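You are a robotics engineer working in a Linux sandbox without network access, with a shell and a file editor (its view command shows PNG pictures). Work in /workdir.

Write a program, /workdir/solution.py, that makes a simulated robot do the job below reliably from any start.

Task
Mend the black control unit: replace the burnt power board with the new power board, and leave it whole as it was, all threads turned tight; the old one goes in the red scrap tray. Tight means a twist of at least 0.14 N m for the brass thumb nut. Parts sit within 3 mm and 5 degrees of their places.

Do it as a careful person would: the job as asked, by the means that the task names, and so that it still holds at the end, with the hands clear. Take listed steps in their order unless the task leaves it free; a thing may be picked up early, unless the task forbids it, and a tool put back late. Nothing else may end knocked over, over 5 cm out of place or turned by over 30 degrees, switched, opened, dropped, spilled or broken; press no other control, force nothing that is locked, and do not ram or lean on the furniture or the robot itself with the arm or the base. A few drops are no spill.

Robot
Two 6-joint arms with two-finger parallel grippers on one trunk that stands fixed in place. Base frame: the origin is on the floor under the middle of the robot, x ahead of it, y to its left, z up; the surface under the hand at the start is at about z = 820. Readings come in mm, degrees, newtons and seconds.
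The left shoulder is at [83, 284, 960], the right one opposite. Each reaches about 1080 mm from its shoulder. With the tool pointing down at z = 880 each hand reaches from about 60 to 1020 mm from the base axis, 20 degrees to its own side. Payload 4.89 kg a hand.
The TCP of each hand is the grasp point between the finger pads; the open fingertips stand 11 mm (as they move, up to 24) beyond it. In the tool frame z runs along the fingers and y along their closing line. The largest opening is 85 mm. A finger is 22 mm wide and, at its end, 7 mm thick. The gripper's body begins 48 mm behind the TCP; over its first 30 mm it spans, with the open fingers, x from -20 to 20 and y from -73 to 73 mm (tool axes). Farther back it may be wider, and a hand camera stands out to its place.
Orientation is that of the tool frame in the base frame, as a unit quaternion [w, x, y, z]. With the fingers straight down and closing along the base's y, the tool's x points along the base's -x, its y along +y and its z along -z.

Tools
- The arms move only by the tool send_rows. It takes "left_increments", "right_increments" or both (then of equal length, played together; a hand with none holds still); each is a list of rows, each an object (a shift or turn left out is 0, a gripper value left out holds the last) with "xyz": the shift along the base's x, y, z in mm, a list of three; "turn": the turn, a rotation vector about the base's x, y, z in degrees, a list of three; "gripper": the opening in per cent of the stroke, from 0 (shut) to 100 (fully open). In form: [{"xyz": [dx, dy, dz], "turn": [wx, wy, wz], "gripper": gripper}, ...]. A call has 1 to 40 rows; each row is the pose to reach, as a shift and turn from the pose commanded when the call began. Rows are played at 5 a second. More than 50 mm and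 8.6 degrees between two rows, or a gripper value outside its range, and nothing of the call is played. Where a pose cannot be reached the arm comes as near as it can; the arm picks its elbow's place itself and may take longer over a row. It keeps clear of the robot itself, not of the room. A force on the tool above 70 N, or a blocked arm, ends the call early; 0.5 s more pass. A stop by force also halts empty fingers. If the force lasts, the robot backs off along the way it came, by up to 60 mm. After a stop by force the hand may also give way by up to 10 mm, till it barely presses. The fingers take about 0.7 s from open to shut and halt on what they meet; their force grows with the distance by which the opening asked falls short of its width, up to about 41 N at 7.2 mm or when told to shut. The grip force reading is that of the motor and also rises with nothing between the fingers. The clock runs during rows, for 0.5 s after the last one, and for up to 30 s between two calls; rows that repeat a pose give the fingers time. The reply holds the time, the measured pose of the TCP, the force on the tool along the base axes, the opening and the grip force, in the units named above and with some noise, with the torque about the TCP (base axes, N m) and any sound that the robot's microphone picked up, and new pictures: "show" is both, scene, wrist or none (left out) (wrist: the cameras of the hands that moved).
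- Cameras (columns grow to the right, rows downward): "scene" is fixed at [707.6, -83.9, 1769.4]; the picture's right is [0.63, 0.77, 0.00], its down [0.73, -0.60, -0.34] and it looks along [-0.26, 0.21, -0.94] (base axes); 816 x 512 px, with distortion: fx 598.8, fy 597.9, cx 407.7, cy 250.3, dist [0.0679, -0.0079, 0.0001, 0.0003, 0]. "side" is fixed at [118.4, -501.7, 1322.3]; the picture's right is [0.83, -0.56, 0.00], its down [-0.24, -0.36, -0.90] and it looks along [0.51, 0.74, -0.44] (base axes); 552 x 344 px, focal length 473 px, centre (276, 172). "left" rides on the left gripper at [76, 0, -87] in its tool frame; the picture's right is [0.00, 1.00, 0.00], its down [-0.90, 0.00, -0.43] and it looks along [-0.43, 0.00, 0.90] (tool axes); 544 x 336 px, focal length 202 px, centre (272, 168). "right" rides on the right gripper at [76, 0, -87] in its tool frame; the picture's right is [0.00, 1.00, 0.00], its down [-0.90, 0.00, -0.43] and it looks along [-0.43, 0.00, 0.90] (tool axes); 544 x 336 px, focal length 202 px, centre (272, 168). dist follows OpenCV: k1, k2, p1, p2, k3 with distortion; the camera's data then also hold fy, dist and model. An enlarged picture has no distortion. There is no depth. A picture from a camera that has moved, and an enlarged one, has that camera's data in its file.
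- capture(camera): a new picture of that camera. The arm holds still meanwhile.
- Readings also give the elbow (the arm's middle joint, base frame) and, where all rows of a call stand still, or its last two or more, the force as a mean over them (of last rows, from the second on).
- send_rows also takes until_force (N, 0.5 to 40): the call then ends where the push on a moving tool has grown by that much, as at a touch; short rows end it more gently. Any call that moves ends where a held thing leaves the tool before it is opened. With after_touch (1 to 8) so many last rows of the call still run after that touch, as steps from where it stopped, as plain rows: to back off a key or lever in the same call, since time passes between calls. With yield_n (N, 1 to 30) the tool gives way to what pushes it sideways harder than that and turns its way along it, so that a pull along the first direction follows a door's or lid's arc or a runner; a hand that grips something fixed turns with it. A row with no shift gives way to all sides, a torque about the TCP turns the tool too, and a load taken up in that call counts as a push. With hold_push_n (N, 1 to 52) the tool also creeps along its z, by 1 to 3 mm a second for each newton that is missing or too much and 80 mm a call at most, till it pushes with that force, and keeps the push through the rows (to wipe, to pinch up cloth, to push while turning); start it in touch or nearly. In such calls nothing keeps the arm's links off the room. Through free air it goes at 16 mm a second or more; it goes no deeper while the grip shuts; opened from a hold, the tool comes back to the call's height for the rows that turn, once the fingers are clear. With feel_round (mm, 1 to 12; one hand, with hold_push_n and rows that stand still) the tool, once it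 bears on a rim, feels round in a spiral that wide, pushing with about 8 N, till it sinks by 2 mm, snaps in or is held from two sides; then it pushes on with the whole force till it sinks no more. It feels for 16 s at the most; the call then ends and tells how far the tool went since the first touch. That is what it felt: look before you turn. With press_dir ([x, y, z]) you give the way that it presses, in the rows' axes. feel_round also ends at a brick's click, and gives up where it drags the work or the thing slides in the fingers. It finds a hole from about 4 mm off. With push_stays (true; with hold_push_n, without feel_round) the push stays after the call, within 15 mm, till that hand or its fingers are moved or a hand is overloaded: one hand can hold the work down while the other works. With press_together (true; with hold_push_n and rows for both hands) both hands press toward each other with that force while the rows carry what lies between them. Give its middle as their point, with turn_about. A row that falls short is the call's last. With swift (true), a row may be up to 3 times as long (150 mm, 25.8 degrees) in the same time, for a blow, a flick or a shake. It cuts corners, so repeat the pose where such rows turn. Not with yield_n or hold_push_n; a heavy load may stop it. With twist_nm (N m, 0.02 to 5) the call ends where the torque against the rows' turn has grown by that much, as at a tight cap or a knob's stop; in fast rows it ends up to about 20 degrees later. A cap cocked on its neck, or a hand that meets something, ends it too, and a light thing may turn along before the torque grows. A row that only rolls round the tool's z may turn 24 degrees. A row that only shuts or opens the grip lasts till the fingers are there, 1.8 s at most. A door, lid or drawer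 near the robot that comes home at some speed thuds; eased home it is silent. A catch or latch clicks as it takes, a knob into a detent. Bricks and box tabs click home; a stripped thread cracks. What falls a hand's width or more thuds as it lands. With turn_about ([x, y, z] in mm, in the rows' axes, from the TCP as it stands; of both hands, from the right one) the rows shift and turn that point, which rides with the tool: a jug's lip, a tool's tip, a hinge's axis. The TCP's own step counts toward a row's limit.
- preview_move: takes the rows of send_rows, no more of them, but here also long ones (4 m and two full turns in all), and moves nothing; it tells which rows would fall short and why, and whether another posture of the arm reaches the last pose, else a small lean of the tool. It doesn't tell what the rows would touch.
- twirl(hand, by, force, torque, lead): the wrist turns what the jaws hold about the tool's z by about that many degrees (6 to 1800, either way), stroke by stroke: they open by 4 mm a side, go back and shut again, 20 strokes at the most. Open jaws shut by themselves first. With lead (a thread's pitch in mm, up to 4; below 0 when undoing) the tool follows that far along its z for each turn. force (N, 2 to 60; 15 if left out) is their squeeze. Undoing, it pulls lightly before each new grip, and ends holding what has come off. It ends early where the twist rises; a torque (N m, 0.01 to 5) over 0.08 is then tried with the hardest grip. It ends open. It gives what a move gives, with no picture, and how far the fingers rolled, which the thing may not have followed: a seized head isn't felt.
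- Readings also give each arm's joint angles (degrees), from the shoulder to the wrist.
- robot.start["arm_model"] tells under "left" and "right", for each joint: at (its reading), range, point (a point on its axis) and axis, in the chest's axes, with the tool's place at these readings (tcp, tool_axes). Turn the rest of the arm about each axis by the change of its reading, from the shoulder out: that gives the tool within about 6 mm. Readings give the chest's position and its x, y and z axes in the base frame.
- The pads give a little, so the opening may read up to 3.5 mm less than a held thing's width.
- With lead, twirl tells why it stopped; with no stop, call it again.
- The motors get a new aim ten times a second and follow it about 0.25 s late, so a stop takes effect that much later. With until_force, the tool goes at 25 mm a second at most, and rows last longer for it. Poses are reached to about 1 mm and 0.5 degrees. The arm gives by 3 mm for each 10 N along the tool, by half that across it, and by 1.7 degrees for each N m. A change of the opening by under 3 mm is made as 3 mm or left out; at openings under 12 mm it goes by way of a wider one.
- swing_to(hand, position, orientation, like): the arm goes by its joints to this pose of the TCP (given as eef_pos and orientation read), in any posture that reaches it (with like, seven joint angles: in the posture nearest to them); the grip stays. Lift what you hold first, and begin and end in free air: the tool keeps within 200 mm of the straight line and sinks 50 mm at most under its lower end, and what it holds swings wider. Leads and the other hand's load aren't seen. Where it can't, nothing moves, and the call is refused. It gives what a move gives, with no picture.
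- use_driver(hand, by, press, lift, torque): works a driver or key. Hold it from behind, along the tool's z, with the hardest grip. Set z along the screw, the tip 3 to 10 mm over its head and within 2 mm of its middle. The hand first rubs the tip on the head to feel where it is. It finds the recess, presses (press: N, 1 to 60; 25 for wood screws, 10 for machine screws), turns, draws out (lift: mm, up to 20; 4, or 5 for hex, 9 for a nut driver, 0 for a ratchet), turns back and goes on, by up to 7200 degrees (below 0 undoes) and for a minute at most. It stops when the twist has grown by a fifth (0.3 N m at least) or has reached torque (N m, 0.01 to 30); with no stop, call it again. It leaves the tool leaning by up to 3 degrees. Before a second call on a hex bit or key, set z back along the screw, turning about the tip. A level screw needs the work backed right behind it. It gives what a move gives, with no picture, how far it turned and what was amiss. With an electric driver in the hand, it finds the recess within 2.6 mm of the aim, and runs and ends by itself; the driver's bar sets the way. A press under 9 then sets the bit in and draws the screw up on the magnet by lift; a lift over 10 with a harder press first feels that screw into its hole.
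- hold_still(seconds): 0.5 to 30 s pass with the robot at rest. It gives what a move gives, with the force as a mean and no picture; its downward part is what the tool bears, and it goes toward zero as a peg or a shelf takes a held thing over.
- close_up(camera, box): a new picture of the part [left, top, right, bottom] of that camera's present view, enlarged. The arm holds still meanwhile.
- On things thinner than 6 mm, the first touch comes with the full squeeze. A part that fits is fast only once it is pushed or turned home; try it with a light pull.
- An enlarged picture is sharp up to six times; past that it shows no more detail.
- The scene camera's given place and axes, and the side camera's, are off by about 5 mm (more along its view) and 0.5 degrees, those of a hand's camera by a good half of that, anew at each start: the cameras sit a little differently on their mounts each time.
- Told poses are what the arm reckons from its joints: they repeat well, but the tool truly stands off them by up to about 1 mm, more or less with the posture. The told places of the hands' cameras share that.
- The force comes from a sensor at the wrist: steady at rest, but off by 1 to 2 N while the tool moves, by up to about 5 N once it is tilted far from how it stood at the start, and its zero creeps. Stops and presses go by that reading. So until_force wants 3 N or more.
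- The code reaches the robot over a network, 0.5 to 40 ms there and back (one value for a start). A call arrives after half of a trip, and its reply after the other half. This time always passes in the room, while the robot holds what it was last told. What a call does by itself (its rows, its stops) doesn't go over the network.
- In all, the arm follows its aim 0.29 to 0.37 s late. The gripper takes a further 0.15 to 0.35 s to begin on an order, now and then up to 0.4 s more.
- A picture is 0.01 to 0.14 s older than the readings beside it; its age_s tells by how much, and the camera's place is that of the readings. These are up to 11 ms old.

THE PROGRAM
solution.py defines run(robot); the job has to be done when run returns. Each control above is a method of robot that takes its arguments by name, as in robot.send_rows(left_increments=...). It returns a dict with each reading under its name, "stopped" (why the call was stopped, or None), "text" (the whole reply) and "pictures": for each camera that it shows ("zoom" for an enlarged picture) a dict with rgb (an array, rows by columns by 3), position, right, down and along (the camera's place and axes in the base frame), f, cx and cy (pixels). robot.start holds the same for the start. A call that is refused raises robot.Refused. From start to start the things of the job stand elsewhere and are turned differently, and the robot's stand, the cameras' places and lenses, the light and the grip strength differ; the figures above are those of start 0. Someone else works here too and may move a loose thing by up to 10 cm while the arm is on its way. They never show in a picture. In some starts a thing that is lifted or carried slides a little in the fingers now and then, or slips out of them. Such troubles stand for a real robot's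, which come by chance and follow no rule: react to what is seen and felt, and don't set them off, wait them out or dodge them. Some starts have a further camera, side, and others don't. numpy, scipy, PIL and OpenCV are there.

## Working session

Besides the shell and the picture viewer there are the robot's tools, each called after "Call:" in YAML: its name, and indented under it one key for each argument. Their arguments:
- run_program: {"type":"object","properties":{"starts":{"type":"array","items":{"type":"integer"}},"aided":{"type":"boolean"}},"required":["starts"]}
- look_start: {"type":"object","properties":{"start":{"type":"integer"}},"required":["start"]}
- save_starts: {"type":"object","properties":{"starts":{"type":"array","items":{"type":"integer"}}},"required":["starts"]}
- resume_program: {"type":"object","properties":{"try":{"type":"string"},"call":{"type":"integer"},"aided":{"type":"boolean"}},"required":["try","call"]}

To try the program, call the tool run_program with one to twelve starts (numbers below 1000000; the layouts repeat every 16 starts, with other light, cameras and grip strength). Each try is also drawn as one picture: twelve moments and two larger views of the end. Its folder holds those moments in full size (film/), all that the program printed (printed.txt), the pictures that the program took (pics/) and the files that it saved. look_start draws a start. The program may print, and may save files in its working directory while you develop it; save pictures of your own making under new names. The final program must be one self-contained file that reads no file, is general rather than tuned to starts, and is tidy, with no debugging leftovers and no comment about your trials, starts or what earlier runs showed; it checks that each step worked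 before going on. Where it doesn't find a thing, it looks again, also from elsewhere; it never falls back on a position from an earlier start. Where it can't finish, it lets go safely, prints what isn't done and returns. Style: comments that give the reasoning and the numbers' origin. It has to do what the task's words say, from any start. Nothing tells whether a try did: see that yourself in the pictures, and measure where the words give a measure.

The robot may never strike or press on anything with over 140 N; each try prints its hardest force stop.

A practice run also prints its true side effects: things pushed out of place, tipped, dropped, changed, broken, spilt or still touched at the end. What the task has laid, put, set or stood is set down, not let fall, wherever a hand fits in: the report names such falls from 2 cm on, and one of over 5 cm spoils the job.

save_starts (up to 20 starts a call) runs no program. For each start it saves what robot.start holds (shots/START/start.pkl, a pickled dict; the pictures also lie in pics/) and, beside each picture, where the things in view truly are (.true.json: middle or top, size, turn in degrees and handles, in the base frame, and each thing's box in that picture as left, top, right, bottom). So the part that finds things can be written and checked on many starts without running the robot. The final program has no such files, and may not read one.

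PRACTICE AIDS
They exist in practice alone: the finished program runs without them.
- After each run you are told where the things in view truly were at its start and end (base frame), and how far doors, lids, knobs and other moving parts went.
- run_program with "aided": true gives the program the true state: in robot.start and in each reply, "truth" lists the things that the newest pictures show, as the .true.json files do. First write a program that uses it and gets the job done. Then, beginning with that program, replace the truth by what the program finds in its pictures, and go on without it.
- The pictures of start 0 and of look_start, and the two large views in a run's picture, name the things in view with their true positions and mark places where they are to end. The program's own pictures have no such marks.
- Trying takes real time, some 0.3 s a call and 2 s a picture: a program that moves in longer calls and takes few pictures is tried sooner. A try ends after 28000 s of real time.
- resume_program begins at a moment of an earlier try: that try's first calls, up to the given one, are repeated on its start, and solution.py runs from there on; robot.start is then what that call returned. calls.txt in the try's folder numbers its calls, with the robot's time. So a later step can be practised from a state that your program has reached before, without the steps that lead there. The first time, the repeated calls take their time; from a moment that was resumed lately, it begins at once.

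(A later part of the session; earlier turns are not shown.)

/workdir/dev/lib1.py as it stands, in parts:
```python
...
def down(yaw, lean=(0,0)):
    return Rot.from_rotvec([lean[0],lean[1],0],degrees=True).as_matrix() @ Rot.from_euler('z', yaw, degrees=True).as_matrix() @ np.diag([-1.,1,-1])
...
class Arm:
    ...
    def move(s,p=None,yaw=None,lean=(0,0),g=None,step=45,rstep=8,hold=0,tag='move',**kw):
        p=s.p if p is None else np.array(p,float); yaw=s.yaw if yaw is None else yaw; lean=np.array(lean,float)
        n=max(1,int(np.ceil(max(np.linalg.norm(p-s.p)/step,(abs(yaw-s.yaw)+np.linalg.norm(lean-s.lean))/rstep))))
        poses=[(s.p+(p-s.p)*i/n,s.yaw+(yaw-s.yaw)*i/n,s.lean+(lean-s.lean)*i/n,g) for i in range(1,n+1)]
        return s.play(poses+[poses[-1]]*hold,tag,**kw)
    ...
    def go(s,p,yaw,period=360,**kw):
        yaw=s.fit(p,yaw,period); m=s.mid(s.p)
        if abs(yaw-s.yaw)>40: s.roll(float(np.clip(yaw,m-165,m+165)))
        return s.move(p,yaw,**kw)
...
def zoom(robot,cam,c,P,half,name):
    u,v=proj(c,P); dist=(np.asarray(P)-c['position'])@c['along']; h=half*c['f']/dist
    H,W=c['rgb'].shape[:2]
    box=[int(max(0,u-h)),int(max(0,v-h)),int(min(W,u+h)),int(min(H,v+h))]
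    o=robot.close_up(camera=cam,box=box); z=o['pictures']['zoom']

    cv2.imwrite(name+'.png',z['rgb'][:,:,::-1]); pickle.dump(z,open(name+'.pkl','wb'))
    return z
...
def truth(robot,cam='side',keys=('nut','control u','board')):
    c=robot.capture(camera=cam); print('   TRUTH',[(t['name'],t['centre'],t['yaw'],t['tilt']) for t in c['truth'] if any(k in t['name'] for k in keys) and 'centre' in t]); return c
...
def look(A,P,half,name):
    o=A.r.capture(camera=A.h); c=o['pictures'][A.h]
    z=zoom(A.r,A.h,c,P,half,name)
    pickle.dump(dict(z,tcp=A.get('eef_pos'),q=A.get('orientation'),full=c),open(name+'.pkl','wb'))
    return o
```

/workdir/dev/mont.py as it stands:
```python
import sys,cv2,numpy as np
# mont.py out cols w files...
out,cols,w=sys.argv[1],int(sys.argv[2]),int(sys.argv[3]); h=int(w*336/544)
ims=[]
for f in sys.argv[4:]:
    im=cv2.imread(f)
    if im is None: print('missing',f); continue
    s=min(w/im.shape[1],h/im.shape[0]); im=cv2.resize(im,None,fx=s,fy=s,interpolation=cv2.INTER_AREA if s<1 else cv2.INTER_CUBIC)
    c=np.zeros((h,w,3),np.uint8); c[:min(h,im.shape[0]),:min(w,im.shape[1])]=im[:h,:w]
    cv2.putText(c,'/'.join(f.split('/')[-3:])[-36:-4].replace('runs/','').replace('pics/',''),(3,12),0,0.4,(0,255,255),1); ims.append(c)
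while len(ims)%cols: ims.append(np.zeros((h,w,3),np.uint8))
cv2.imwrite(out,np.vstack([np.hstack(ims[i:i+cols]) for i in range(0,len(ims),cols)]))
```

View /workdir/dev/a.png

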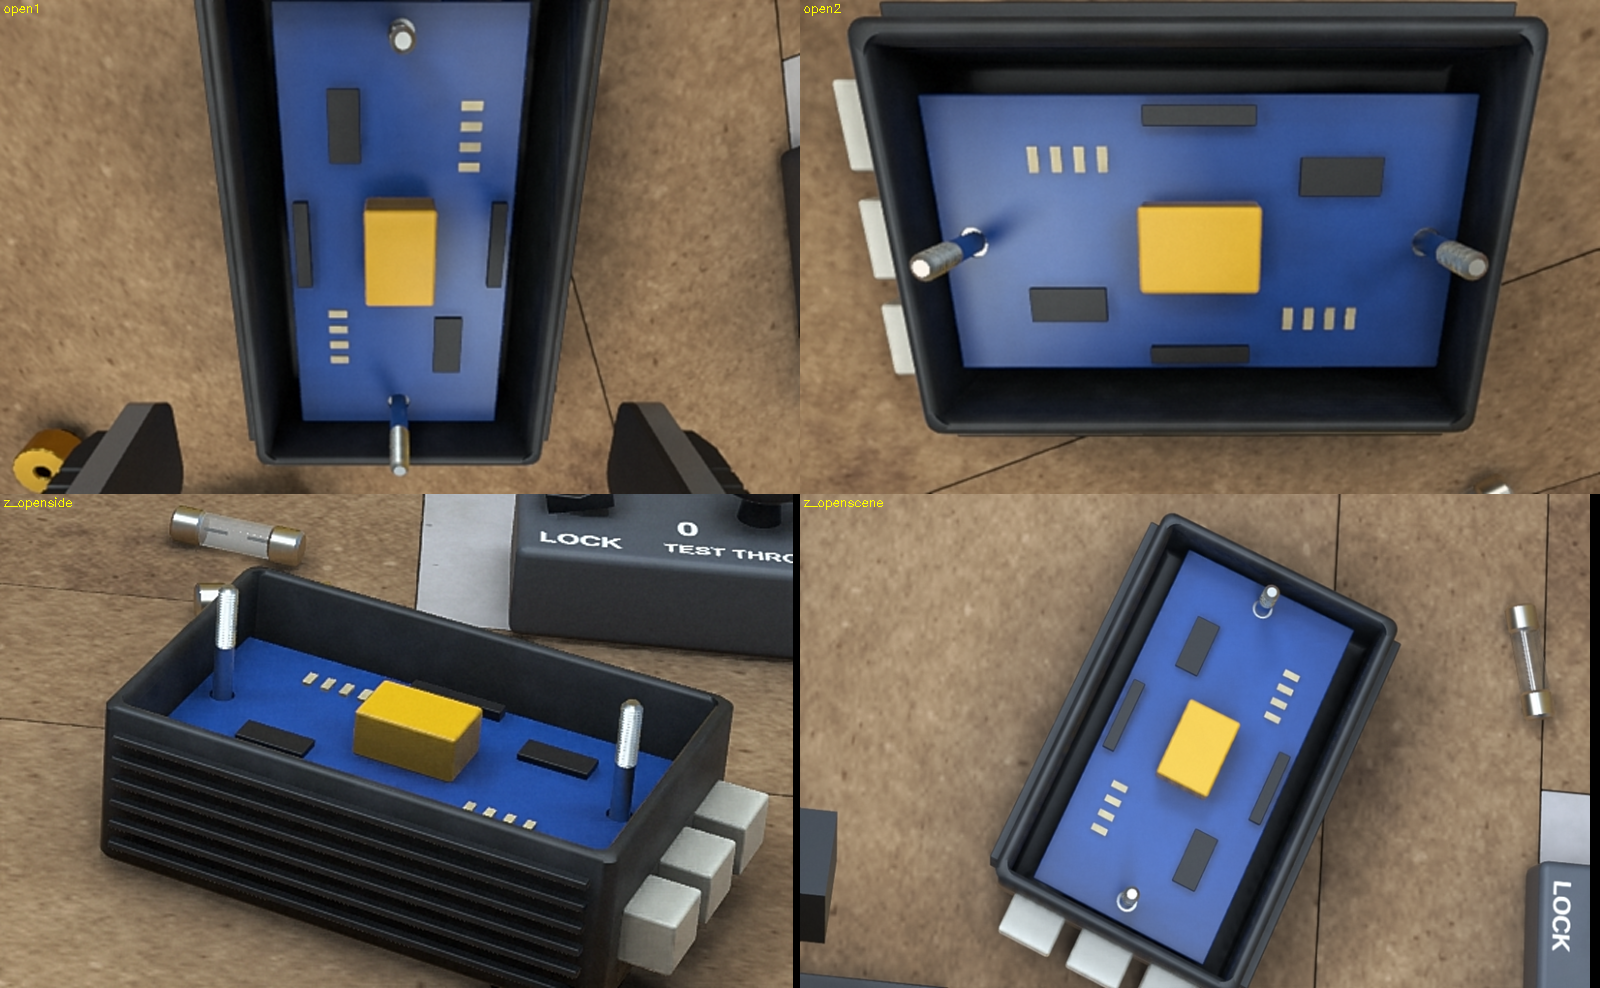

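View /workdir/dev/b.png

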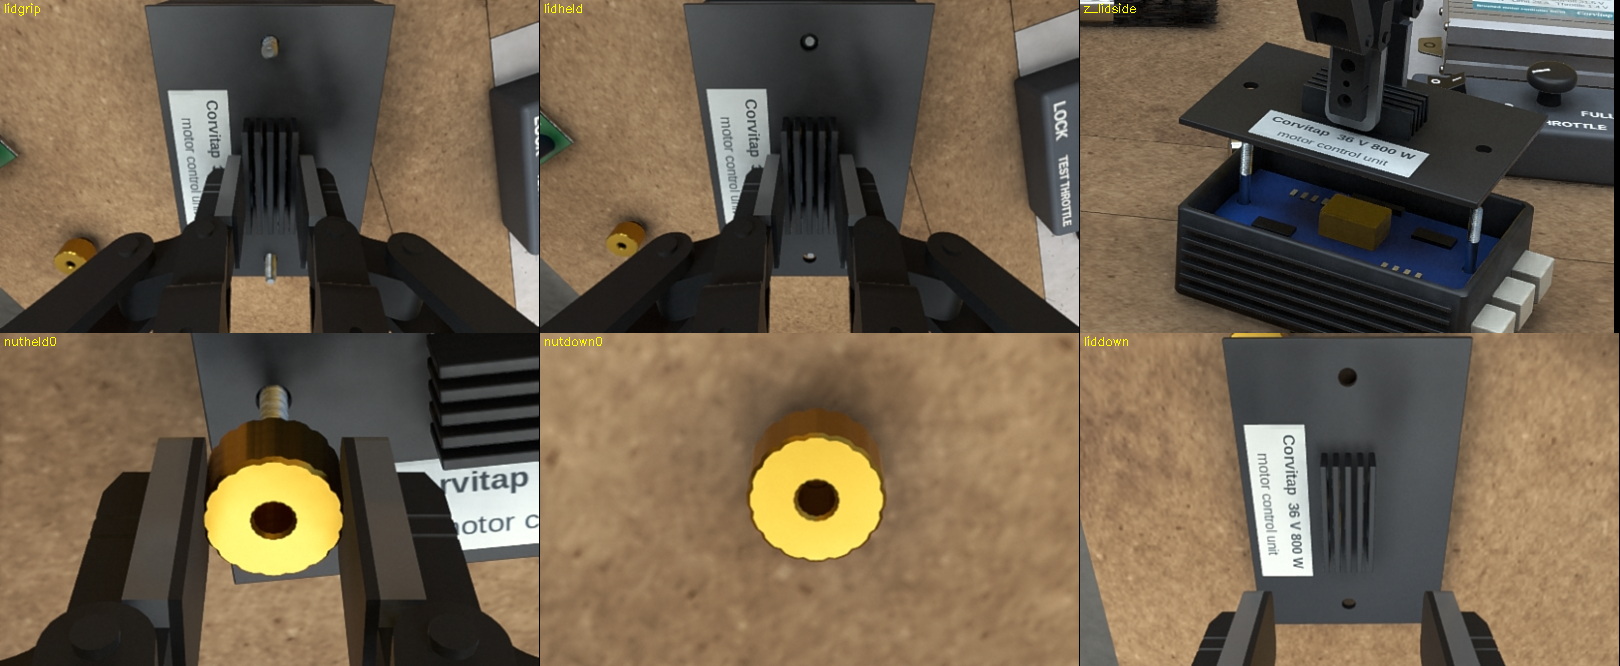

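```bash
cd /workdir; cat > dev/e8.py <<'EOF'
def run(robot):
    A=Arm(robot,'right')
    cc=np.array([668,43,854.]); y=-66.3
    A.go([668,43,920],y,g=38)
    A.move([668,43,885]); A.move([668,43,876],step=3,until_force=4)
    A.move(g=0,hold=1); look(A,A.p-[0,0,27],75,'bluegrip')
    A.move(A.p+[0,0,10],step=2,hold=2)
    A.move(A.p+[0,0,28],step=4,hold=2); look(A,A.p-[0,0,27],75,'blueheld')
    c=truth(robot); zoom(robot,'side',c['pictures']['side'],cc+[0,0,15],60,'z_blueside')
    A.move(A.p+[0,0,10])
    A.move([560,70,924]); A.move([560,70,856]); A.move([560,70,844],step=2,until_force=3,tag='touch')
    A.move(g=45); A.move([560,70,920],hold=1); look(A,[560,70,823],70,'bluedown')
    c=truth(robot); zoom(robot,'side',c['pictures']['side'],cc-[0,0,15],60,'z_openside')
    c=truth(robot,'scene'); zoom(robot,'scene',c['pictures']['scene'],cc-[0,0,15],80,'z_openscene')
    A.go(np.r_[cc[:2],920]+down(y)[:,0]*-30,y,g=100,hold=1)
    look(A,cc-[0,0,15],75,'burnt1')
    A.go(np.r_[cc[:2],920]+down(y+90)[:,0]*-55,y+90,g=100,hold=1)
    look(A,cc-[0,0,15],55,'burnt2')
    A.go([668,43,920],y,g=36)
    A.move([668,43,880]); A.move([668,43,857],step=3,until_force=4)
    A.move(g=0,hold=1); look(A,A.p-[0,0,27],55,'burntgrip')
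    A.move(A.p+[0,0,10],step=1,hold=2)
    A.move([668,43,925],step=10,hold=2); look(A,A.p-[0,0,27],55,'burntheld')
    c=truth(robot); zoom(robot,'side',c['pictures']['side'],cc+[0,0,35],40,'z_burntside')
    A.move([469,194,925],-47); A.move([469,194,868]); A.move([469,194,850],step=2,until_force=3,tag='touch')
    A.move(g=45); A.move([469,194,920],hold=1); look(A,[469,194,825],70,'burntdown')
    A.go(np.r_[cc[:2],920]+down(y)[:,0]*-30,y,g=100,hold=1)
    look(A,cc-[0,0,15],75,'empty1')
    A.go(np.r_[cc[:2],920]+down(y+90)[:,0]*-55,y+90,g=100,hold=1)
    look(A,cc-[0,0,15],55,'empty2')
    A.go(np.r_[cc[:2],920]+down(y+90)[:,0]*20,y+90,g=100,hold=1)
    look(A,cc-[0,0,15],55,'empty3')
    truth(robot,'right')
EOF
cat dev/lib1.py dev/e8.py > solution.py
```

```text
(no output)
```

Call:
resume_program:
  try: "008_start0"
  call: 99
  aided: true

```text
start 0: the program ran to its end; ended at 238 s after 63 calls; force stops 0; side effects: none; picture: runs/009_start0/film.png
truly, at the start (base frame, mm): control unit case middle [671.0, 37.0, 850.0], turned -67.0 degrees; new power board middle [493.0, -34.0, 831.0], turned -34.0 degrees; control unit lid middle [668.0, 43.0, 870.0], turned -67.0 degrees; brass thumb nut middle [647.0, 91.0, 875.0], turned -67.0 degrees; brass thumb nut middle [689.0, -5.0, 875.0], turned -67.0 degrees; ctl scrap top [469.0, 194.0, 824.0], turned -47.0 degrees; steel parts dish middle [573.0, 290.0, 841.0], turned -45.0 degrees; soft paint brush middle [714.0, 361.0, 828.0], turned -37.0 degrees; red scrap tray middle [469.0, 194.0, 831.0], turned -47.0 degrees; wash bowl middle [753.0, 499.0, 854.0], turned -45.0 degrees; smoky glass fuse middle [734.0, 186.0, 825.0], turned -59.0 degrees; clear glass fuse middle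 [716.0, 153.0, 825.0], turned -33.0 degrees; lab beaker middle [863.0, 340.0, 867.0], turned -45.0 degrees; power lock switch middle [795.0, 115.0, 853.0], turned to -13.0 degrees (shut -13.0, open 13.0); scrubbing brush middle [887.0, 442.0, 837.0], turned -25.0 degrees
truly, at the end (base frame, mm): control unit case middle [564.0, 64.0, 850.0], turned -66.0 degrees; new power board middle [493.0, -34.0, 831.0], turned -34.0 degrees; control unit lid middle [689.0, -140.0, 836.0], turned -45.0 degrees; blue logic board middle [561.0, 70.0, 854.0], turned -66.0 degrees; brass thumb nut middle [590.0, -90.0, 828.0], turned 69.0 degrees; brass thumb nut middle [625.0, -119.0, 829.0], turned 77.0 degrees; ctl scrap top [469.0, 194.0, 824.0], turned -47.0 degrees; clear glass fuse middle [716.0, 153.0, 825.0], turned -33.0 degrees; power lock switch middle [795.0, 115.0, 853.0], turned to -13.0 degrees (shut -13.0, open 13.0); throttle knob middle [829.0, 80.0, 860.0], turned to 0.0 degrees (shut 0.0, open 230.0); test throttle box middle [817.0, 89.0, 834.0], turned -45.0 degrees; smoky glass fuse middle [734.0, 186.0, 825.0], turned -59.0 degrees; red scrap tray middle [469.0, 194.0, 831.0], turned -47.0 degrees; steel parts dish middle [573.0, 290.0, 841.0], turned -45.0 degrees; throttle lead middle [905.0, 54.0, 827.0]; spare motor controller middle [905.0, 156.0, 838.0], turned -45.0 degrees
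truly, parts that move: power lock switch turns from -13 (shut) to 13 (open) degrees: -13 at the start, -13 to -13 on the way, -13 at the end; throttle knob turns from 0 (shut) to 230 (open) degrees: 0 at the start, 0 to 0 on the way, 0 at the end
3.0 p [666.6  42.1 919.1] yaw -66.2 [0.03 0.25] F [1.3, -1.3, 1.1] M [0.18, 0.2, 0.0] w 30.5 0.0 j7 93.3 
move t 213.8 p [666.5  42.1 878.8] yaw -66.2 [-0.    0.41] F [1.0, -0.2, 0.1] M [0.01, 0.15, 0.01] w 30.5 0.1 j7 93.3 
move t 216.1 p [666.8  42.3 856.2] yaw -66.2 [-0.07  0.32] F [0.5, -0.3, 0.5] M [0.03, 0.07, 0.01] w 30.5 0.0 j7 93.3 
move t 217.8 p [666.8  42.4 856.2] yaw -66.2 [-0.07  0.32] F [0.7, -0.4, 0.6] M [0.05, 0.09, 0.0] w 0.0 30.1 j7 93.3 
move t 220.9 p [666.3  42.3 866.4] yaw -66.2 [-0.07  0.32] F [0.9, -1.0, 0.5] M [0.13, 0.13, -0.01] w 0.0 30.3 j7 93.3 
move t 223.2 p [666.2  42.3 924.3] yaw -66.2 [-0.07  0.32] F [0.6, -0.4, 0.2] M [0.04, 0.1, -0.03] w 0.0 29.5 j7 93.3 
   TRUTH [('control unit case', [564.0, 64.0, 850.0], -66.0, 0), ('new power board', [493.0, -34.0, 831.0], -34.0, 0), ('control unit lid', [689.0, -140.0, 836.0], -45.0, 8), ('blue logic board', [561.0, 70.0, 854.0], -66.0, 0), ('brass thumb nut', [590.0, -90.0, 828.0], 69.0, 0), ('brass thumb nut', [625.0, -119.0, 829.0], 77.0, 0), ('burnt power board', [561.0, 70.0, 835.0], -66.0, 0)]
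move t 225.2 p [467.2 192.9 924.7] yaw -46.9 [-0.26 -0.01] F [0.3, -0.6, -0.1] M [0.08, 0.06, -0.01] w 0.0 30.0 j7 92.9 
move t 226.2 p [467.4 193.6 867.7] yaw -46.9 [-0.32  0.14] F [0.7, -0.4, 0.2] M [0.04, 0.11, -0.02] w 0.0 30.9 j7 92.9 
touch t 228.7 p [467.4 193.4 849.1] yaw -46.9 [-0.32  0.14] F [0.5, -0.7, 0.5] M [0.08, 0.06, 0.0] w 0.0 30.1 j7 92.9 
move t 230.2 p [467.5 193.4 849.1] yaw -46.9 [-0.32  0.14] F [0.5, -0.6, 0.6] M [0.06, 0.07, 0.0] w 38.1 0.1 j7 92.9 
move t 231.4 p [467.2 193.2 919.5] yaw -46.9 [-0.32  0.14] F [0.3, -0.4, -0.3] M [0.04, 0.05, -0.01] w 38.1 0.0 j7 92.9 
move t 233.7 p [678.7  14.3 919.4] yaw -66.0 [-0.1   0.48] F [0.4, -0.3, 0.1] M [0.01, 0.06, -0.01] w 85.3 0.1 j7 90.9 
roll t 235.3 p [678.7  14.4 919.4] yaw 23.8 [-0.31 -0.18] F [0.0, -0.4, 0.4] M [0.04, 0.01, -0.01] w 85.3 0.1 j7 1.2 
move t 236.5 p [716.7  64.2 919.7] yaw 23.9 [-0.45 -0.09] F [0.7, -0.6, -0.1] M [0.06, 0.1, -0.01] w 85.3 0.0 j7 3.2 
move t 237.9 p [648.   33.6 919.1] yaw 23.8 [-0.31 -0.18] F [0.5, -0.1, 0.4] M [0.0, 0.08, -0.01] w 85.3 0.1 j7 3.6 
   TRUTH [('control unit case', [564.0, 64.0, 850.0], -66.0, 0), ('new power board', [493.0, -34.0, 831.0], -34.0, 0), ('control unit lid', [689.0, -140.0, 836.0], -45.0, 8), ('blue logic board', [561.0, 70.0, 854.0], -66.0, 0), ('brass thumb nut', [590.0, -90.0, 828.0], 69.0, 0), ('brass thumb nut', [625.0, -119.0, 829.0], 77.0, 0)]
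```

```bash
cd /workdir/runs/009_start0; cat printed.txt | grep -v '^roll' | grep -v TRUTH| cut -c1-150 | head -28;  python3 ../../dev/mont.py ../../dev/a.png 2 800 burnt1.png burnt2.png empty2.png empty3.png;  python3 ../../dev/mont.py ../../dev/b.png 3 540 bluegrip.png blueheld.png bluedown.png burntgrip.png burntheld.png z_burntside.png burntdown.png empty1.png z_openside.png
```

```text
move t 189.8 p [668.2  43.3 919.9] yaw -66.3 [0. 0.] F [0.5, -0.6, 0.5] M [0.08, 0.08, 0.0] w 32.7 0.2 j7 93.6 
move t 190.6 p [668.2  43.5 885.3] yaw -66.3 [-0.1   0.06] F [0.5, -0.7, 0.6] M [0.09, 0.07, 0.01] w 32.7 0.0 j7 93.6 
move t 191.9 p [668.3  43.6 876. ] yaw -66.3 [-0.1   0.06] F [0.3, -0.4, 0.4] M [0.04, 0.05, 0.01] w 32.7 0.0 j7 93.6 
move t 193.5 p [668.3  43.6 876. ] yaw -66.3 [0. 0.] F [0.5, -0.5, 0.7] M [0.05, 0.08, 0.01] w 18.1 40.8 j7 93.6 
move t 195.7 p [668.6  42.9 886.2] yaw -66.3 [-0.1   0.06] F [0.6, -0.9, -4.5] M [0.14, 0.11, -0.01] w 18.1 40.9 j7 93.5 
move t 198.1 p [668.6  42.9 913.9] yaw -66.3 [-0.1   0.06] F [1.0, -1.1, -4.3] M [0.17, 0.16, -0.01] w 18.1 40.9 j7 93.5 
move t 199.1 p [668.5  42.7 924.2] yaw -66.3 [-0.1   0.06] F [0.8, -0.2, -4.1] M [0.03, 0.13, 0.0] w 18.1 40.2 j7 93.5 
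move t 200.4 p [560.2  70.  924. ] yaw -66.3 [-0.1   0.06] F [1.2, -0.5, -4.5] M [0.08, 0.19, 0.0] w 18.1 41.0 j7 99.8 
move t 201.5 p [561.6  70.8 874.5] yaw -66.4 [ 0.13 -0.22] F [-4.0, -4.7, 34.8] M [-0.1, 0.31, 0.0] w 18.1 41.1 j7 99.7 
touch t 202.4 p [561.8  70.8 874.5] yaw -66.4 [ 0.13 -0.22] F [1.0, 0.3, -0.4] M [0.16, -0.16, 0.04] w 18.1 40.6 j7 99.7 stopped in row 2 (right hand)
move t 204.0 p [560.5  70.  873.8] yaw -66.3 [-0.    0.41] F [0.8, -0.9, 0.6] M [0.1, 0.13, -0.01] w 38.9 0.0 j7 99.6 
move t 205.2 p [558.4  69.2 919.5] yaw -66.3 [-0.    0.41] F [0.7, -0.9, 0.3] M [0.11, 0.1, -0.01] w 38.9 0.1 j7 99.7 
move t 207.6 p [678.2  14.5 919.2] yaw -66.3 [-0.    0.41] F [0.6, -0.7, 0.3] M [0.09, 0.11, 0.0] w 85.3 0.2 j7 91.2 
move t 210.4 p [716.6  64.2 918.9] yaw 23.9 [-0.34 -0.07] F [0.6, -0.8, -0.2] M [0.09, 0.09, 0.0] w 85.3 0.0 j7 3.1 
move t 213.0 p [666.6  42.1 919.1] yaw -66.2 [0.03 0.25] F [1.3, -1.3, 1.1] M [0.18, 0.2, 0.0] w 30.5 0.0 j7 93.3 
move t 213.8 p [666.5  42.1 878.8] yaw -66.2 [-0.    0.41] F [1.0, -0.2, 0.1] M [0.01, 0.15, 0.01] w 30.5 0.1 j7 93.3 
move t 216.1 p [666.8  42.3 856.2] yaw -66.2 [-0.07  0.32] F [0.5, -0.3, 0.5] M [0.03, 0.07, 0.01] w 30.5 0.0 j7 93.3 
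move t 217.8 p [666.8  42.4 856.2] yaw -66.2 [-0.07  0.32] F [0.7, -0.4, 0.6] M [0.05, 0.09, 0.0] w 0.0 30.1 j7 93.3 
move t 220.9 p [666.3  42.3 866.4] yaw -66.2 [-0.07  0.32] F [0.9, -1.0, 0.5] M [0.13, 0.13, -0.01] w 0.0 30.3 j7 93.3 
move t 223.2 p [666.2  42.3 924.3] yaw -66.2 [-0.07  0.32] F [0.6, -0.4, 0.2] M [0.04, 0.1, -0.03] w 0.0 29.5 j7 93.3 
move t 225.2 p [467.2 192.9 924.7] yaw -46.9 [-0.26 -0.01] F [0.3, -0.6, -0.1] M [0.08, 0.06, -0.01] w 0.0 30.0 j7 92.9 
move t 226.2 p [467.4 193.6 867.7] yaw -46.9 [-0.32  0.14] F [0.7, -0.4, 0.2] M [0.04, 0.11, -0.02] w 0.0 30.9 j7 92.9 
touch t 228.7 p [467.4 193.4 849.1] yaw -46.9 [-0.32  0.14] F [0.5, -0.7, 0.5] M [0.08, 0.06, 0.0] w 0.0 30.1 j7 92.9 
move t 230.2 p [467.5 193.4 849.1] yaw -46.9 [-0.32  0.14] F [0.5, -0.6, 0.6] M [0.06, 0.07, 0.0] w 38.1 0.1 j7 92.9 
move t 231.4 p [467.2 193.2 919.5] yaw -46.9 [-0.32  0.14] F [0.3, -0.4, -0.3] M [0.04, 0.05, -0.01] w 38.1 0.0 j7 92.9 
move t 233.7 p [678.7  14.3 919.4] yaw -66.0 [-0.1   0.48] F [0.4, -0.3, 0.1] M [0.01, 0.06, -0.01] w 85.3 0.1 j7 90.9 
move t 236.5 p [716.7  64.2 919.7] yaw 23.9 [-0.45 -0.09] F [0.7, -0.6, -0.1] M [0.06, 0.1, -0.01] w 85.3 0.0 j7 3.2 
move t 237.9 p [648.   33.6 919.1] yaw 23.8 [-0.31 -0.18] F [0.5, -0.1, 0.4] M [0.0, 0.08, -0.01] w 85.3 0.1 j7 3.6 
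```

View /workdir/dev/a.png

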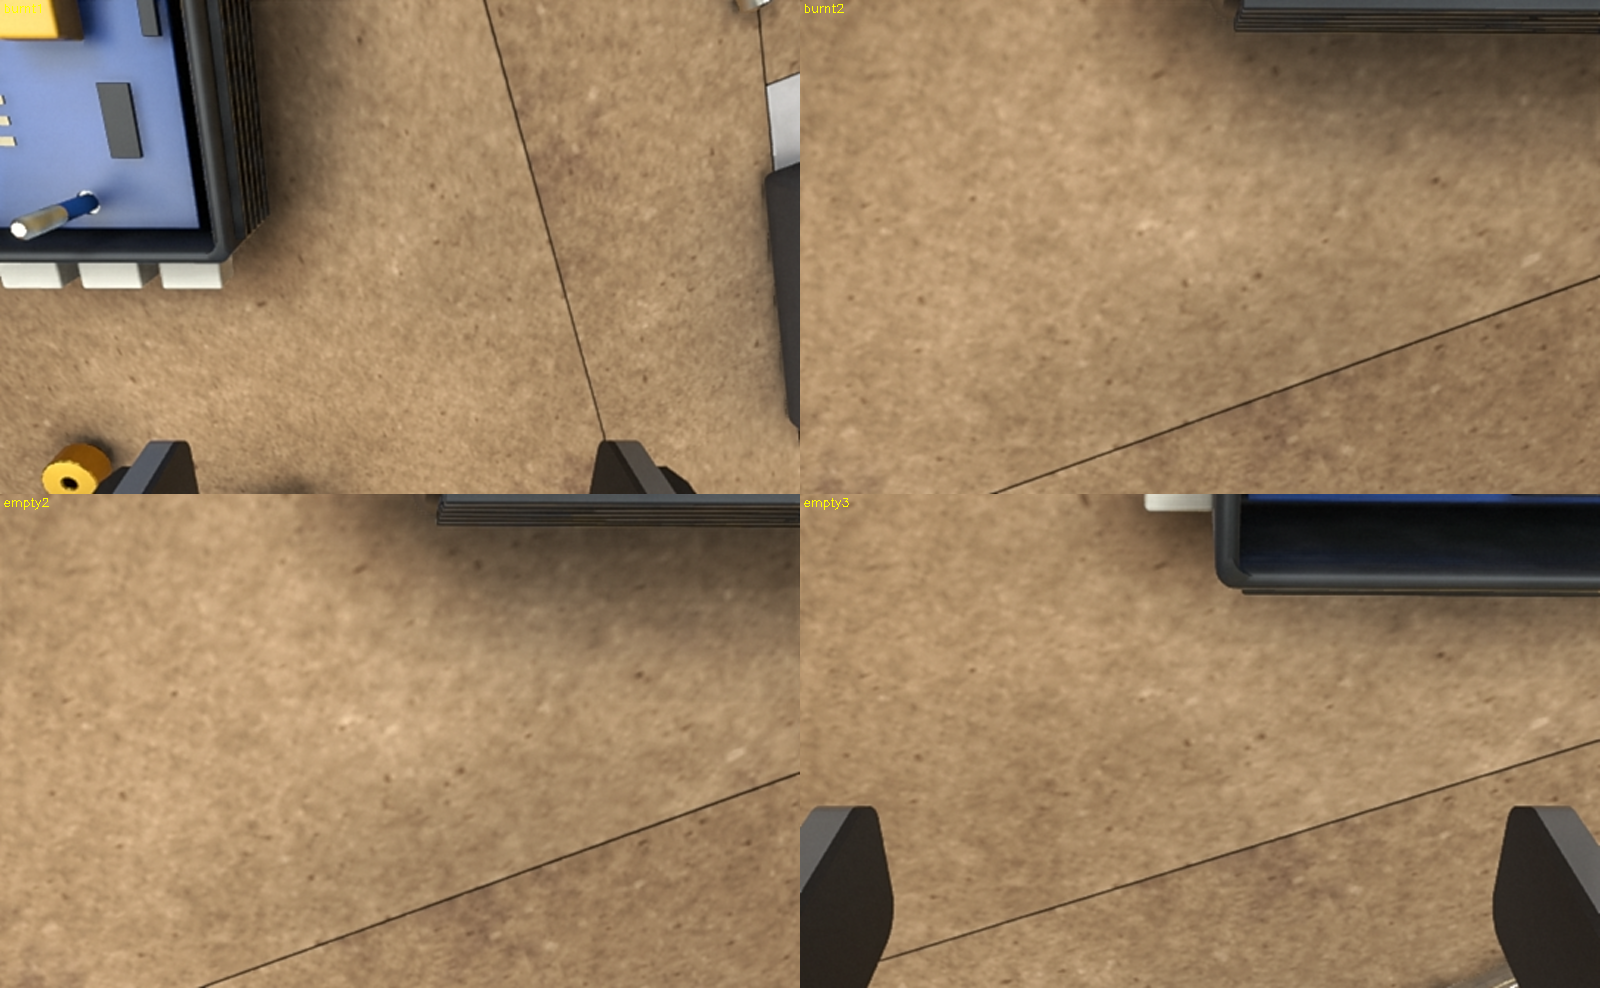

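View /workdir/dev/b.png

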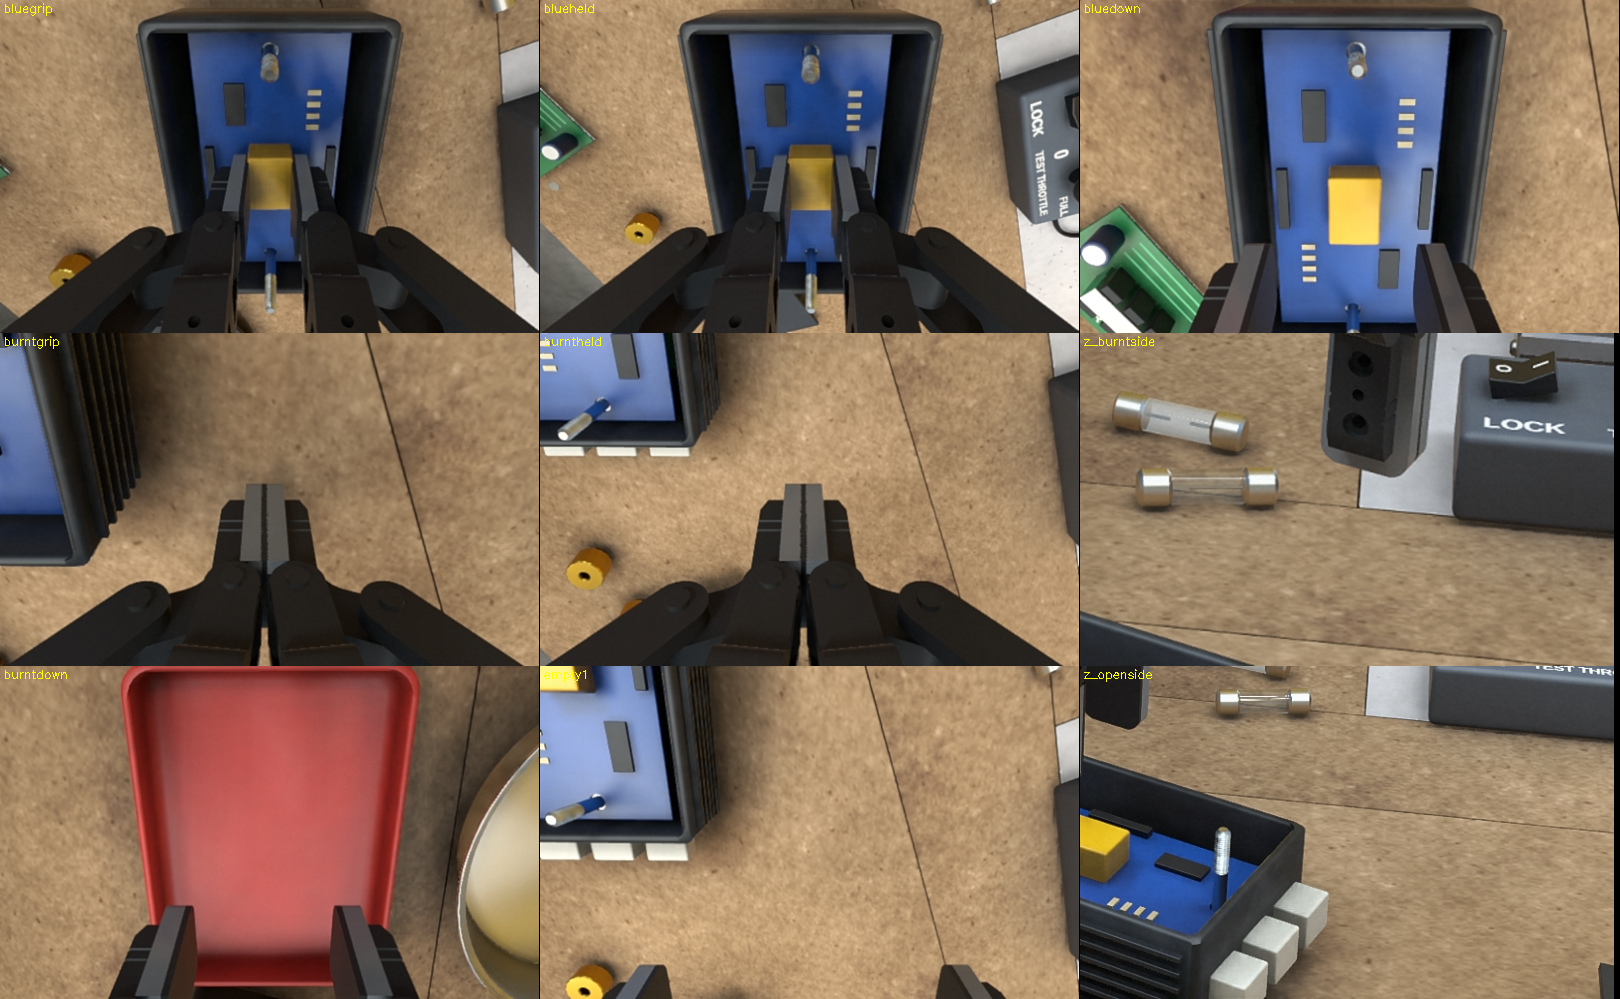

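```bash
cd /workdir; cat >> dev/lib1.py <<'EOF'
def unit(a): return np.array([np.cos(np.radians(a)),np.sin(np.radians(a)),0])
def leanto(a,th): e=unit(a); return np.array([e[1],-e[0]])*th
def preview(A,p,yaw,lean):
    o=A.r.preview_move(**{A.h+'_increments':[{'xyz':[float(v) for v in np.array(p)-A.p],'turn':[float(v) for v in Rot.from_matrix(down(yaw,lean)@down(A.yaw,A.lean).T).as_rotvec(degrees=True)]}]})
    print('PREVIEW',{k:v for k,v in o.items() if k not in ('truth','pictures')})
EOF
cat > dev/e9.py <<'EOF'
def run(robot):
    A=Arm(robot,'right'); L=Arm(robot,'left')
    cc=np.array([668,43,854.]); y=-66.3; e=unit(y); ln=leanto(y,38)
    A.go([668,43,920],y+180,g=38)
    A.move([668,43,885]); A.move([668,43,876],step=3,until_force=4)
    A.move(g=0,hold=1)
    hp=np.array([668,43,864.5])-e*41.5+[0,0,20]
    back=hp-e*60+[0,0,70]
    preview(L,hp,y,ln)
    preview(L,hp+e*25,y,ln)
    L.move(back,y,ln,g=82)
    L.move(hp+[0,0,8],y,ln,step=20)
    c=truth(robot); zoom(robot,'side',c['pictures']['side'],cc+[0,0,50],130,'z_two')
    L.move(hp-[0,0,6],y,ln,step=2,until_force=4,show='wrist')
    L.move(L.p-[0,0,4],y,ln,step=2,hold=2)
    c=truth(robot); zoom(robot,'side',c['pictures']['side'],cc+[0,0,15],50,'z_two2')
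    for i in range(8):
        o=A.move(A.p+[0,0,1.5],hold=1); print('   left',o['left_force'],o['left_eef_pos'])
        if i>1 and o['right_force'][2]>-1.5: break
    c=truth(robot); zoom(robot,'side',c['pictures']['side'],cc+[0,0,15],50,'z_two3')
    L.last=o
    L.move(L.p+[0,0,12],y,ln,step=4); L.move(back,y,ln)
    L.move([540,370,1100],y,ln)
    truth(robot)
EOF
cat dev/lib1.py dev/e9.py > solution.py
```

```text
(no output)
```

Call:
resume_program:
  try: "008_start0"
  call: 99
  aided: true

```text
start 0: the program ran to its end; ended at 210 s after 25 calls; force stops 0; side effects: ctl logic is still touched; picture: runs/010_start0/film.png
truly, at the start (base frame, mm): control unit case middle [671.0, 37.0, 850.0], turned -67.0 degrees; new power board middle [493.0, -34.0, 831.0], turned -34.0 degrees; control unit lid middle [668.0, 43.0, 870.0], turned -67.0 degrees; brass thumb nut middle [647.0, 91.0, 875.0], turned -67.0 degrees; brass thumb nut middle [689.0, -5.0, 875.0], turned -67.0 degrees; ctl scrap top [469.0, 194.0, 824.0], turned -47.0 degrees; steel parts dish middle [573.0, 290.0, 841.0], turned -45.0 degrees; soft paint brush middle [714.0, 361.0, 828.0], turned -37.0 degrees; red scrap tray middle [469.0, 194.0, 831.0], turned -47.0 degrees; wash bowl middle [753.0, 499.0, 854.0], turned -45.0 degrees; smoky glass fuse middle [734.0, 186.0, 825.0], turned -59.0 degrees; clear glass fuse middle [716.0, 153.0, 825.0], turned -33.0 degrees; lab beaker middle [863.0, 340.0, 867.0], turned -45.0 degrees; power lock switch middle [795.0, 115.0, 853.0], turned to -13.0 degrees (shut -13.0, open 13.0); scrubbing brush middle [887.0, 442.0, 837.0], turned -25.0 degrees
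truly, at the end (base frame, mm): control unit case middle [671.0, 37.0, 850.0], turned -66.0 degrees; new power board middle [493.0, -34.0, 831.0], turned -34.0 degrees; control unit lid middle [689.0, -140.0, 836.0], turned -45.0 degrees; blue logic board middle [668.0, 43.0, 860.0], turned -66.0 degrees; brass thumb nut middle [590.0, -90.0, 828.0], turned 69.0 degrees; brass thumb nut middle [625.0, -119.0, 829.0], turned 77.0 degrees; ctl scrap top [469.0, 194.0, 824.0], turned -47.0 degrees; clear glass fuse middle [716.0, 153.0, 825.0], turned -33.0 degrees; power lock switch middle [795.0, 115.0, 853.0], turned to -13.0 degrees (shut -13.0, open 13.0); test throttle box middle [817.0, 89.0, 834.0], turned -45.0 degrees; throttle knob middle [829.0, 80.0, 860.0], turned to 0.0 degrees (shut 0.0, open 230.0); smoky glass fuse middle [734.0, 186.0, 825.0], turned -59.0 degrees; throttle lead middle [905.0, 54.0, 827.0]; red scrap tray middle [469.0, 194.0, 831.0], turned -47.0 degrees; spare motor controller middle [905.0, 156.0, 838.0], turned -45.0 degrees; steel parts dish middle [573.0, 290.0, 841.0], turned -45.0 degrees
truly, parts that move: power lock switch turns from -13 (shut) to 13 (open) degrees: -13 at the start, -13 to -13 on the way, -13 at the end; throttle knob turns from 0 (shut) to 230 (open) degrees: 0 at the start, 0 to 0 on the way, 0 at the end
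 thumb nut', [590.0, -90.0, 828.0], 69.0, 0), ('brass thumb nut', [625.0, -119.0, 829.0], 77.0, 0)]
move t 199.9 p [650.7  81.8 891. ] yaw -66.3 [-34.8  -15.47] F [0.4, 1.3, 0.0] M [-0.08, 0.09, -0.05] w 70.5 0.1 j7 -52.7 stopped in row 3 (left hand): the force on the tool changed by as much as was asked (hand 
move t 201.4 p [651.1  81.7 887.3] yaw -66.3 [-34.71 -15.39] F [1.2, 0.3, 0.8] M [0.04, 0.16, -0.06] w 70.5 0.0 j7 -52.7 
   TRUTH [('control unit case', [671.0, 37.0, 850.0], -66.0, 0), ('new power board', [493.0, -34.0, 831.0], -34.0, 0), ('control unit lid', [689.0, -140.0, 836.0], -45.0, 8), ('blue logic board', [668.0, 43.0, 854.0], -66.0, 0), ('brass thumb nut', [590.0, -90.0, 828.0], 69.0, 0), ('brass thumb nut', [625.0, -119.0, 829.0], 77.0, 0)]
move t 202.5 p [668.4  42.  875.4] yaw 113.8 [ 0.13 -0.22] F [1.2, -1.3, -2.7] M [0.13, 0.14, -0.04] w 18.1 40.6 j7 -86.7 
   left [0.0, 1.1, 1.2] [651.2, 81.7, 887.3]
move t 203.6 p [668.8  42.  877. ] yaw 113.8 [ 0.13 -0.22] F [1.1, -1.4, -4.6] M [0.15, 0.16, -0.01] w 18.1 40.7 j7 -86.7 
   left [0.7, 1.0, 0.9] [651.3, 81.6, 887.2]
move t 204.7 p [668.7  41.9 878.7] yaw 113.8 [ 0.13 -0.22] F [1.3, -1.0, -4.7] M [0.12, 0.17, -0.03] w 18.1 40.6 j7 -86.7 
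   left [0.8, 0.1, 0.9] [651.3, 81.6, 887.1]
move t 205.7 p [668.5  42.1 881.7] yaw 113.8 [ 0.32 -0.35] F [1.0, -1.6, 0.3] M [0.18, 0.12, -0.02] w 18.1 40.9 j7 -86.7 
     | heard: pop
   left [0.2, 0.9, 0.5] [651.2, 81.7, 887.1]
   TRUTH [('control unit case', [671.0, 37.0, 850.0], -66.0, 0), ('new power board', [493.0, -34.0, 831.0], -34.0, 0), ('control unit lid', [689.0, -140.0, 836.0], -45.0, 8), ('blue logic board', [668.0, 43.0, 861.0], -66.0, 0), ('brass thumb nut', [590.0, -90.0, 828.0], 69.0, 0), ('brass thumb nut', [625.0, -119.0, 829.0], 77.0, 0)]
move t 207.0 p [651.   81.6 898.8] yaw -66.3 [-34.65 -15.29] F [0.8, 0.2, 0.5] M [0.03, 0.1, -0.04] w 70.5 0.0 j7 -52.7 
move t 208.1 p [627.6 135.1 954.5] yaw -66.1 [-34.58 -15.5 ] F [1.1, 0.0, 0.9] M [0.07, 0.13, -0.06] w 70.5 0.2 j7 -58.8 
move t 210.2 p [ 539.8  369.  1099.9] yaw -66.3 [-34.93 -15.25] F [1.4, 0.4, 0.6] M [0.01, 0.17, -0.09] w 70.5 0.0 j7 -97.7 
   TRUTH [('control unit case', [671.0, 37.0, 850.0], -66.0, 0), ('new power board', [493.0, -34.0, 831.0], -34.0, 0), ('control unit lid', [689.0, -140.0, 836.0], -45.0, 8), ('blue logic board', [668.0, 43.0, 860.0], -66.0, 0), ('brass thumb nut', [590.0, -90.0, 828.0], 69.0, 0), ('brass thumb nut', [625.0, -119.0, 829.0], 77.0, 0)]
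```

```bash
cd /workdir/runs/010_start0; cat printed.txt | grep -v '^roll' | grep -v TRUTH| cut -c1-450 | head -40;  python3 ../../dev/mont.py ../../dev/a.png 2 700 z_two.png z_two2.png z_two3.png pics/*_left.png
```

```text
move t 189.7 p [668.6  42.9 919.4] yaw 113.8 [-0.28 -0.23] F [0.6, -0.4, 0.3] M [0.05, 0.09, 0.0] w 32.7 0.0 j7 -86.5 
move t 190.6 p [668.3  42.8 885.3] yaw 113.8 [ 0.07 -0.32] F [0.6, -0.5, 0.9] M [0.08, 0.08, 0.01] w 32.7 0.0 j7 -86.6 
move t 191.8 p [668.4  42.9 875.5] yaw 113.8 [ 0.07 -0.32] F [0.4, -0.4, 0.3] M [0.04, 0.07, 0.0] w 32.7 0.0 j7 -86.6 
move t 193.5 p [668.4  42.9 875.5] yaw 113.8 [ 0.07 -0.32] F [0.4, -0.2, 0.4] M [0.02, 0.06, 0.01] w 18.1 40.8 j7 -86.6 
PREVIEW {'stopped': None, 'text': 'every row is in reach', 'every row is in reach': ''}
PREVIEW {'stopped': None, 'text': 'every row is in reach', 'every row is in reach': ''}
move t 197.0 p [627.  136.2 954.3] yaw -66.4 [-34.55 -15.47] F [0.9, 0.5, 1.0] M [0.02, 0.14, -0.05] w 70.5 0.1 j7 -59.2 
move t 198.7 p [650.9  81.4 892.9] yaw -66.3 [-34.86 -15.57] F [-0.8, 3.4, 2.6] M [-0.26, -0.05, 0.0] w 70.5 0.0 j7 -52.7 
move t 199.9 p [650.7  81.8 891. ] yaw -66.3 [-34.8  -15.47] F [0.4, 1.3, 0.0] M [-0.08, 0.09, -0.05] w 70.5 0.1 j7 -52.7 stopped in row 3 (left hand): the force on the tool changed by as much as was asked (hand 
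move t 201.4 p [651.1  81.7 887.3] yaw -66.3 [-34.71 -15.39] F [1.2, 0.3, 0.8] M [0.04, 0.16, -0.06] w 70.5 0.0 j7 -52.7 
move t 202.5 p [668.4  42.  875.4] yaw 113.8 [ 0.13 -0.22] F [1.2, -1.3, -2.7] M [0.13, 0.14, -0.04] w 18.1 40.6 j7 -86.7 
   left [0.0, 1.1, 1.2] [651.2, 81.7, 887.3]
move t 203.6 p [668.8  42.  877. ] yaw 113.8 [ 0.13 -0.22] F [1.1, -1.4, -4.6] M [0.15, 0.16, -0.01] w 18.1 40.7 j7 -86.7 
   left [0.7, 1.0, 0.9] [651.3, 81.6, 887.2]
move t 204.7 p [668.7  41.9 878.7] yaw 113.8 [ 0.13 -0.22] F [1.3, -1.0, -4.7] M [0.12, 0.17, -0.03] w 18.1 40.6 j7 -86.7 
   left [0.8, 0.1, 0.9] [651.3, 81.6, 887.1]
move t 205.7 p [668.5  42.1 881.7] yaw 113.8 [ 0.32 -0.35] F [1.0, -1.6, 0.3] M [0.18, 0.12, -0.02] w 18.1 40.9 j7 -86.7 
     | heard: pop
   left [0.2, 0.9, 0.5] [651.2, 81.7, 887.1]
move t 207.0 p [651.   81.6 898.8] yaw -66.3 [-34.65 -15.29] F [0.8, 0.2, 0.5] M [0.03, 0.1, -0.04] w 70.5 0.0 j7 -52.7 
move t 208.1 p [627.6 135.1 954.5] yaw -66.1 [-34.58 -15.5 ] F [1.1, 0.0, 0.9] M [0.07, 0.13, -0.06] w 70.5 0.2 j7 -58.8 
move t 210.2 p [ 539.8  369.  1099.9] yaw -66.3 [-34.93 -15.25] F [1.4, 0.4, 0.6] M [0.01, 0.17, -0.09] w 70.5 0.0 j7 -97.7 
```

View /workdir/dev/a.png

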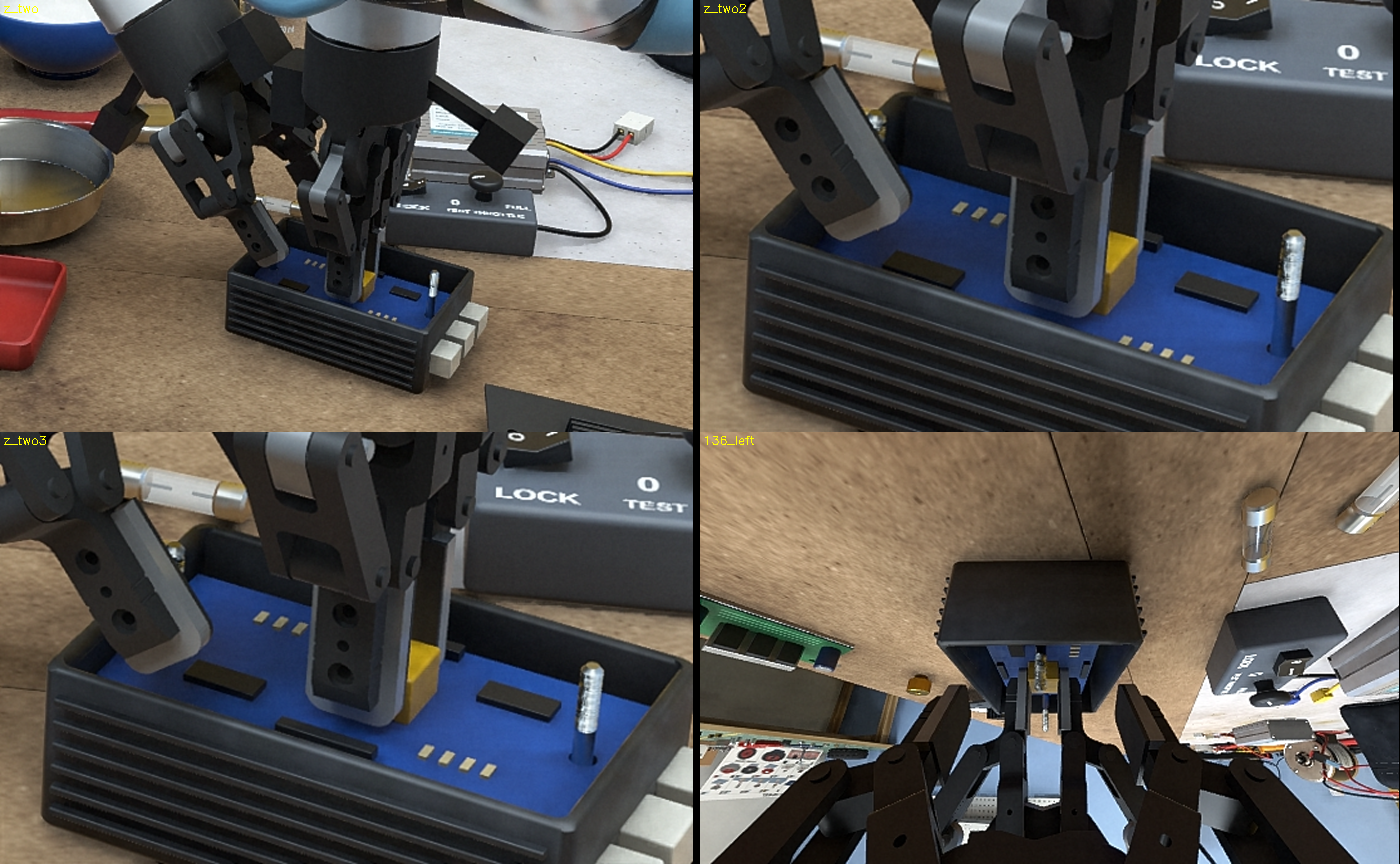

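```bash
cd /workdir; cat > dev/e10.py <<'EOF'
def run(robot):
    A=Arm(robot,'right')
    c=robot.start['pictures']['side']
    P=np.array([560,-20,1010.]); v=P+[0,0,110]-c['position']; az=np.degrees(np.arctan2(v[1],v[0])); el=np.degrees(np.arctan2(-v[2],np.hypot(v[0],v[1])))
    ln=leanto(az,-el)
    for i,(y,g) in enumerate([(az-90,21),(az,21),(az,82)]):
        A.move(P,y,ln,g=g,hold=2)
        R=down(y,ln)
        z=zoom(robot,'side',c,P-R[:,2]*125,175,'h%d'%i)
        pickle.dump(dict(z,tcp=A.p,R=R),open('h%d.pkl'%i,'wb'))
EOF
cat dev/lib1.py dev/e10.py > solution.py
```

```text
(no output)
```

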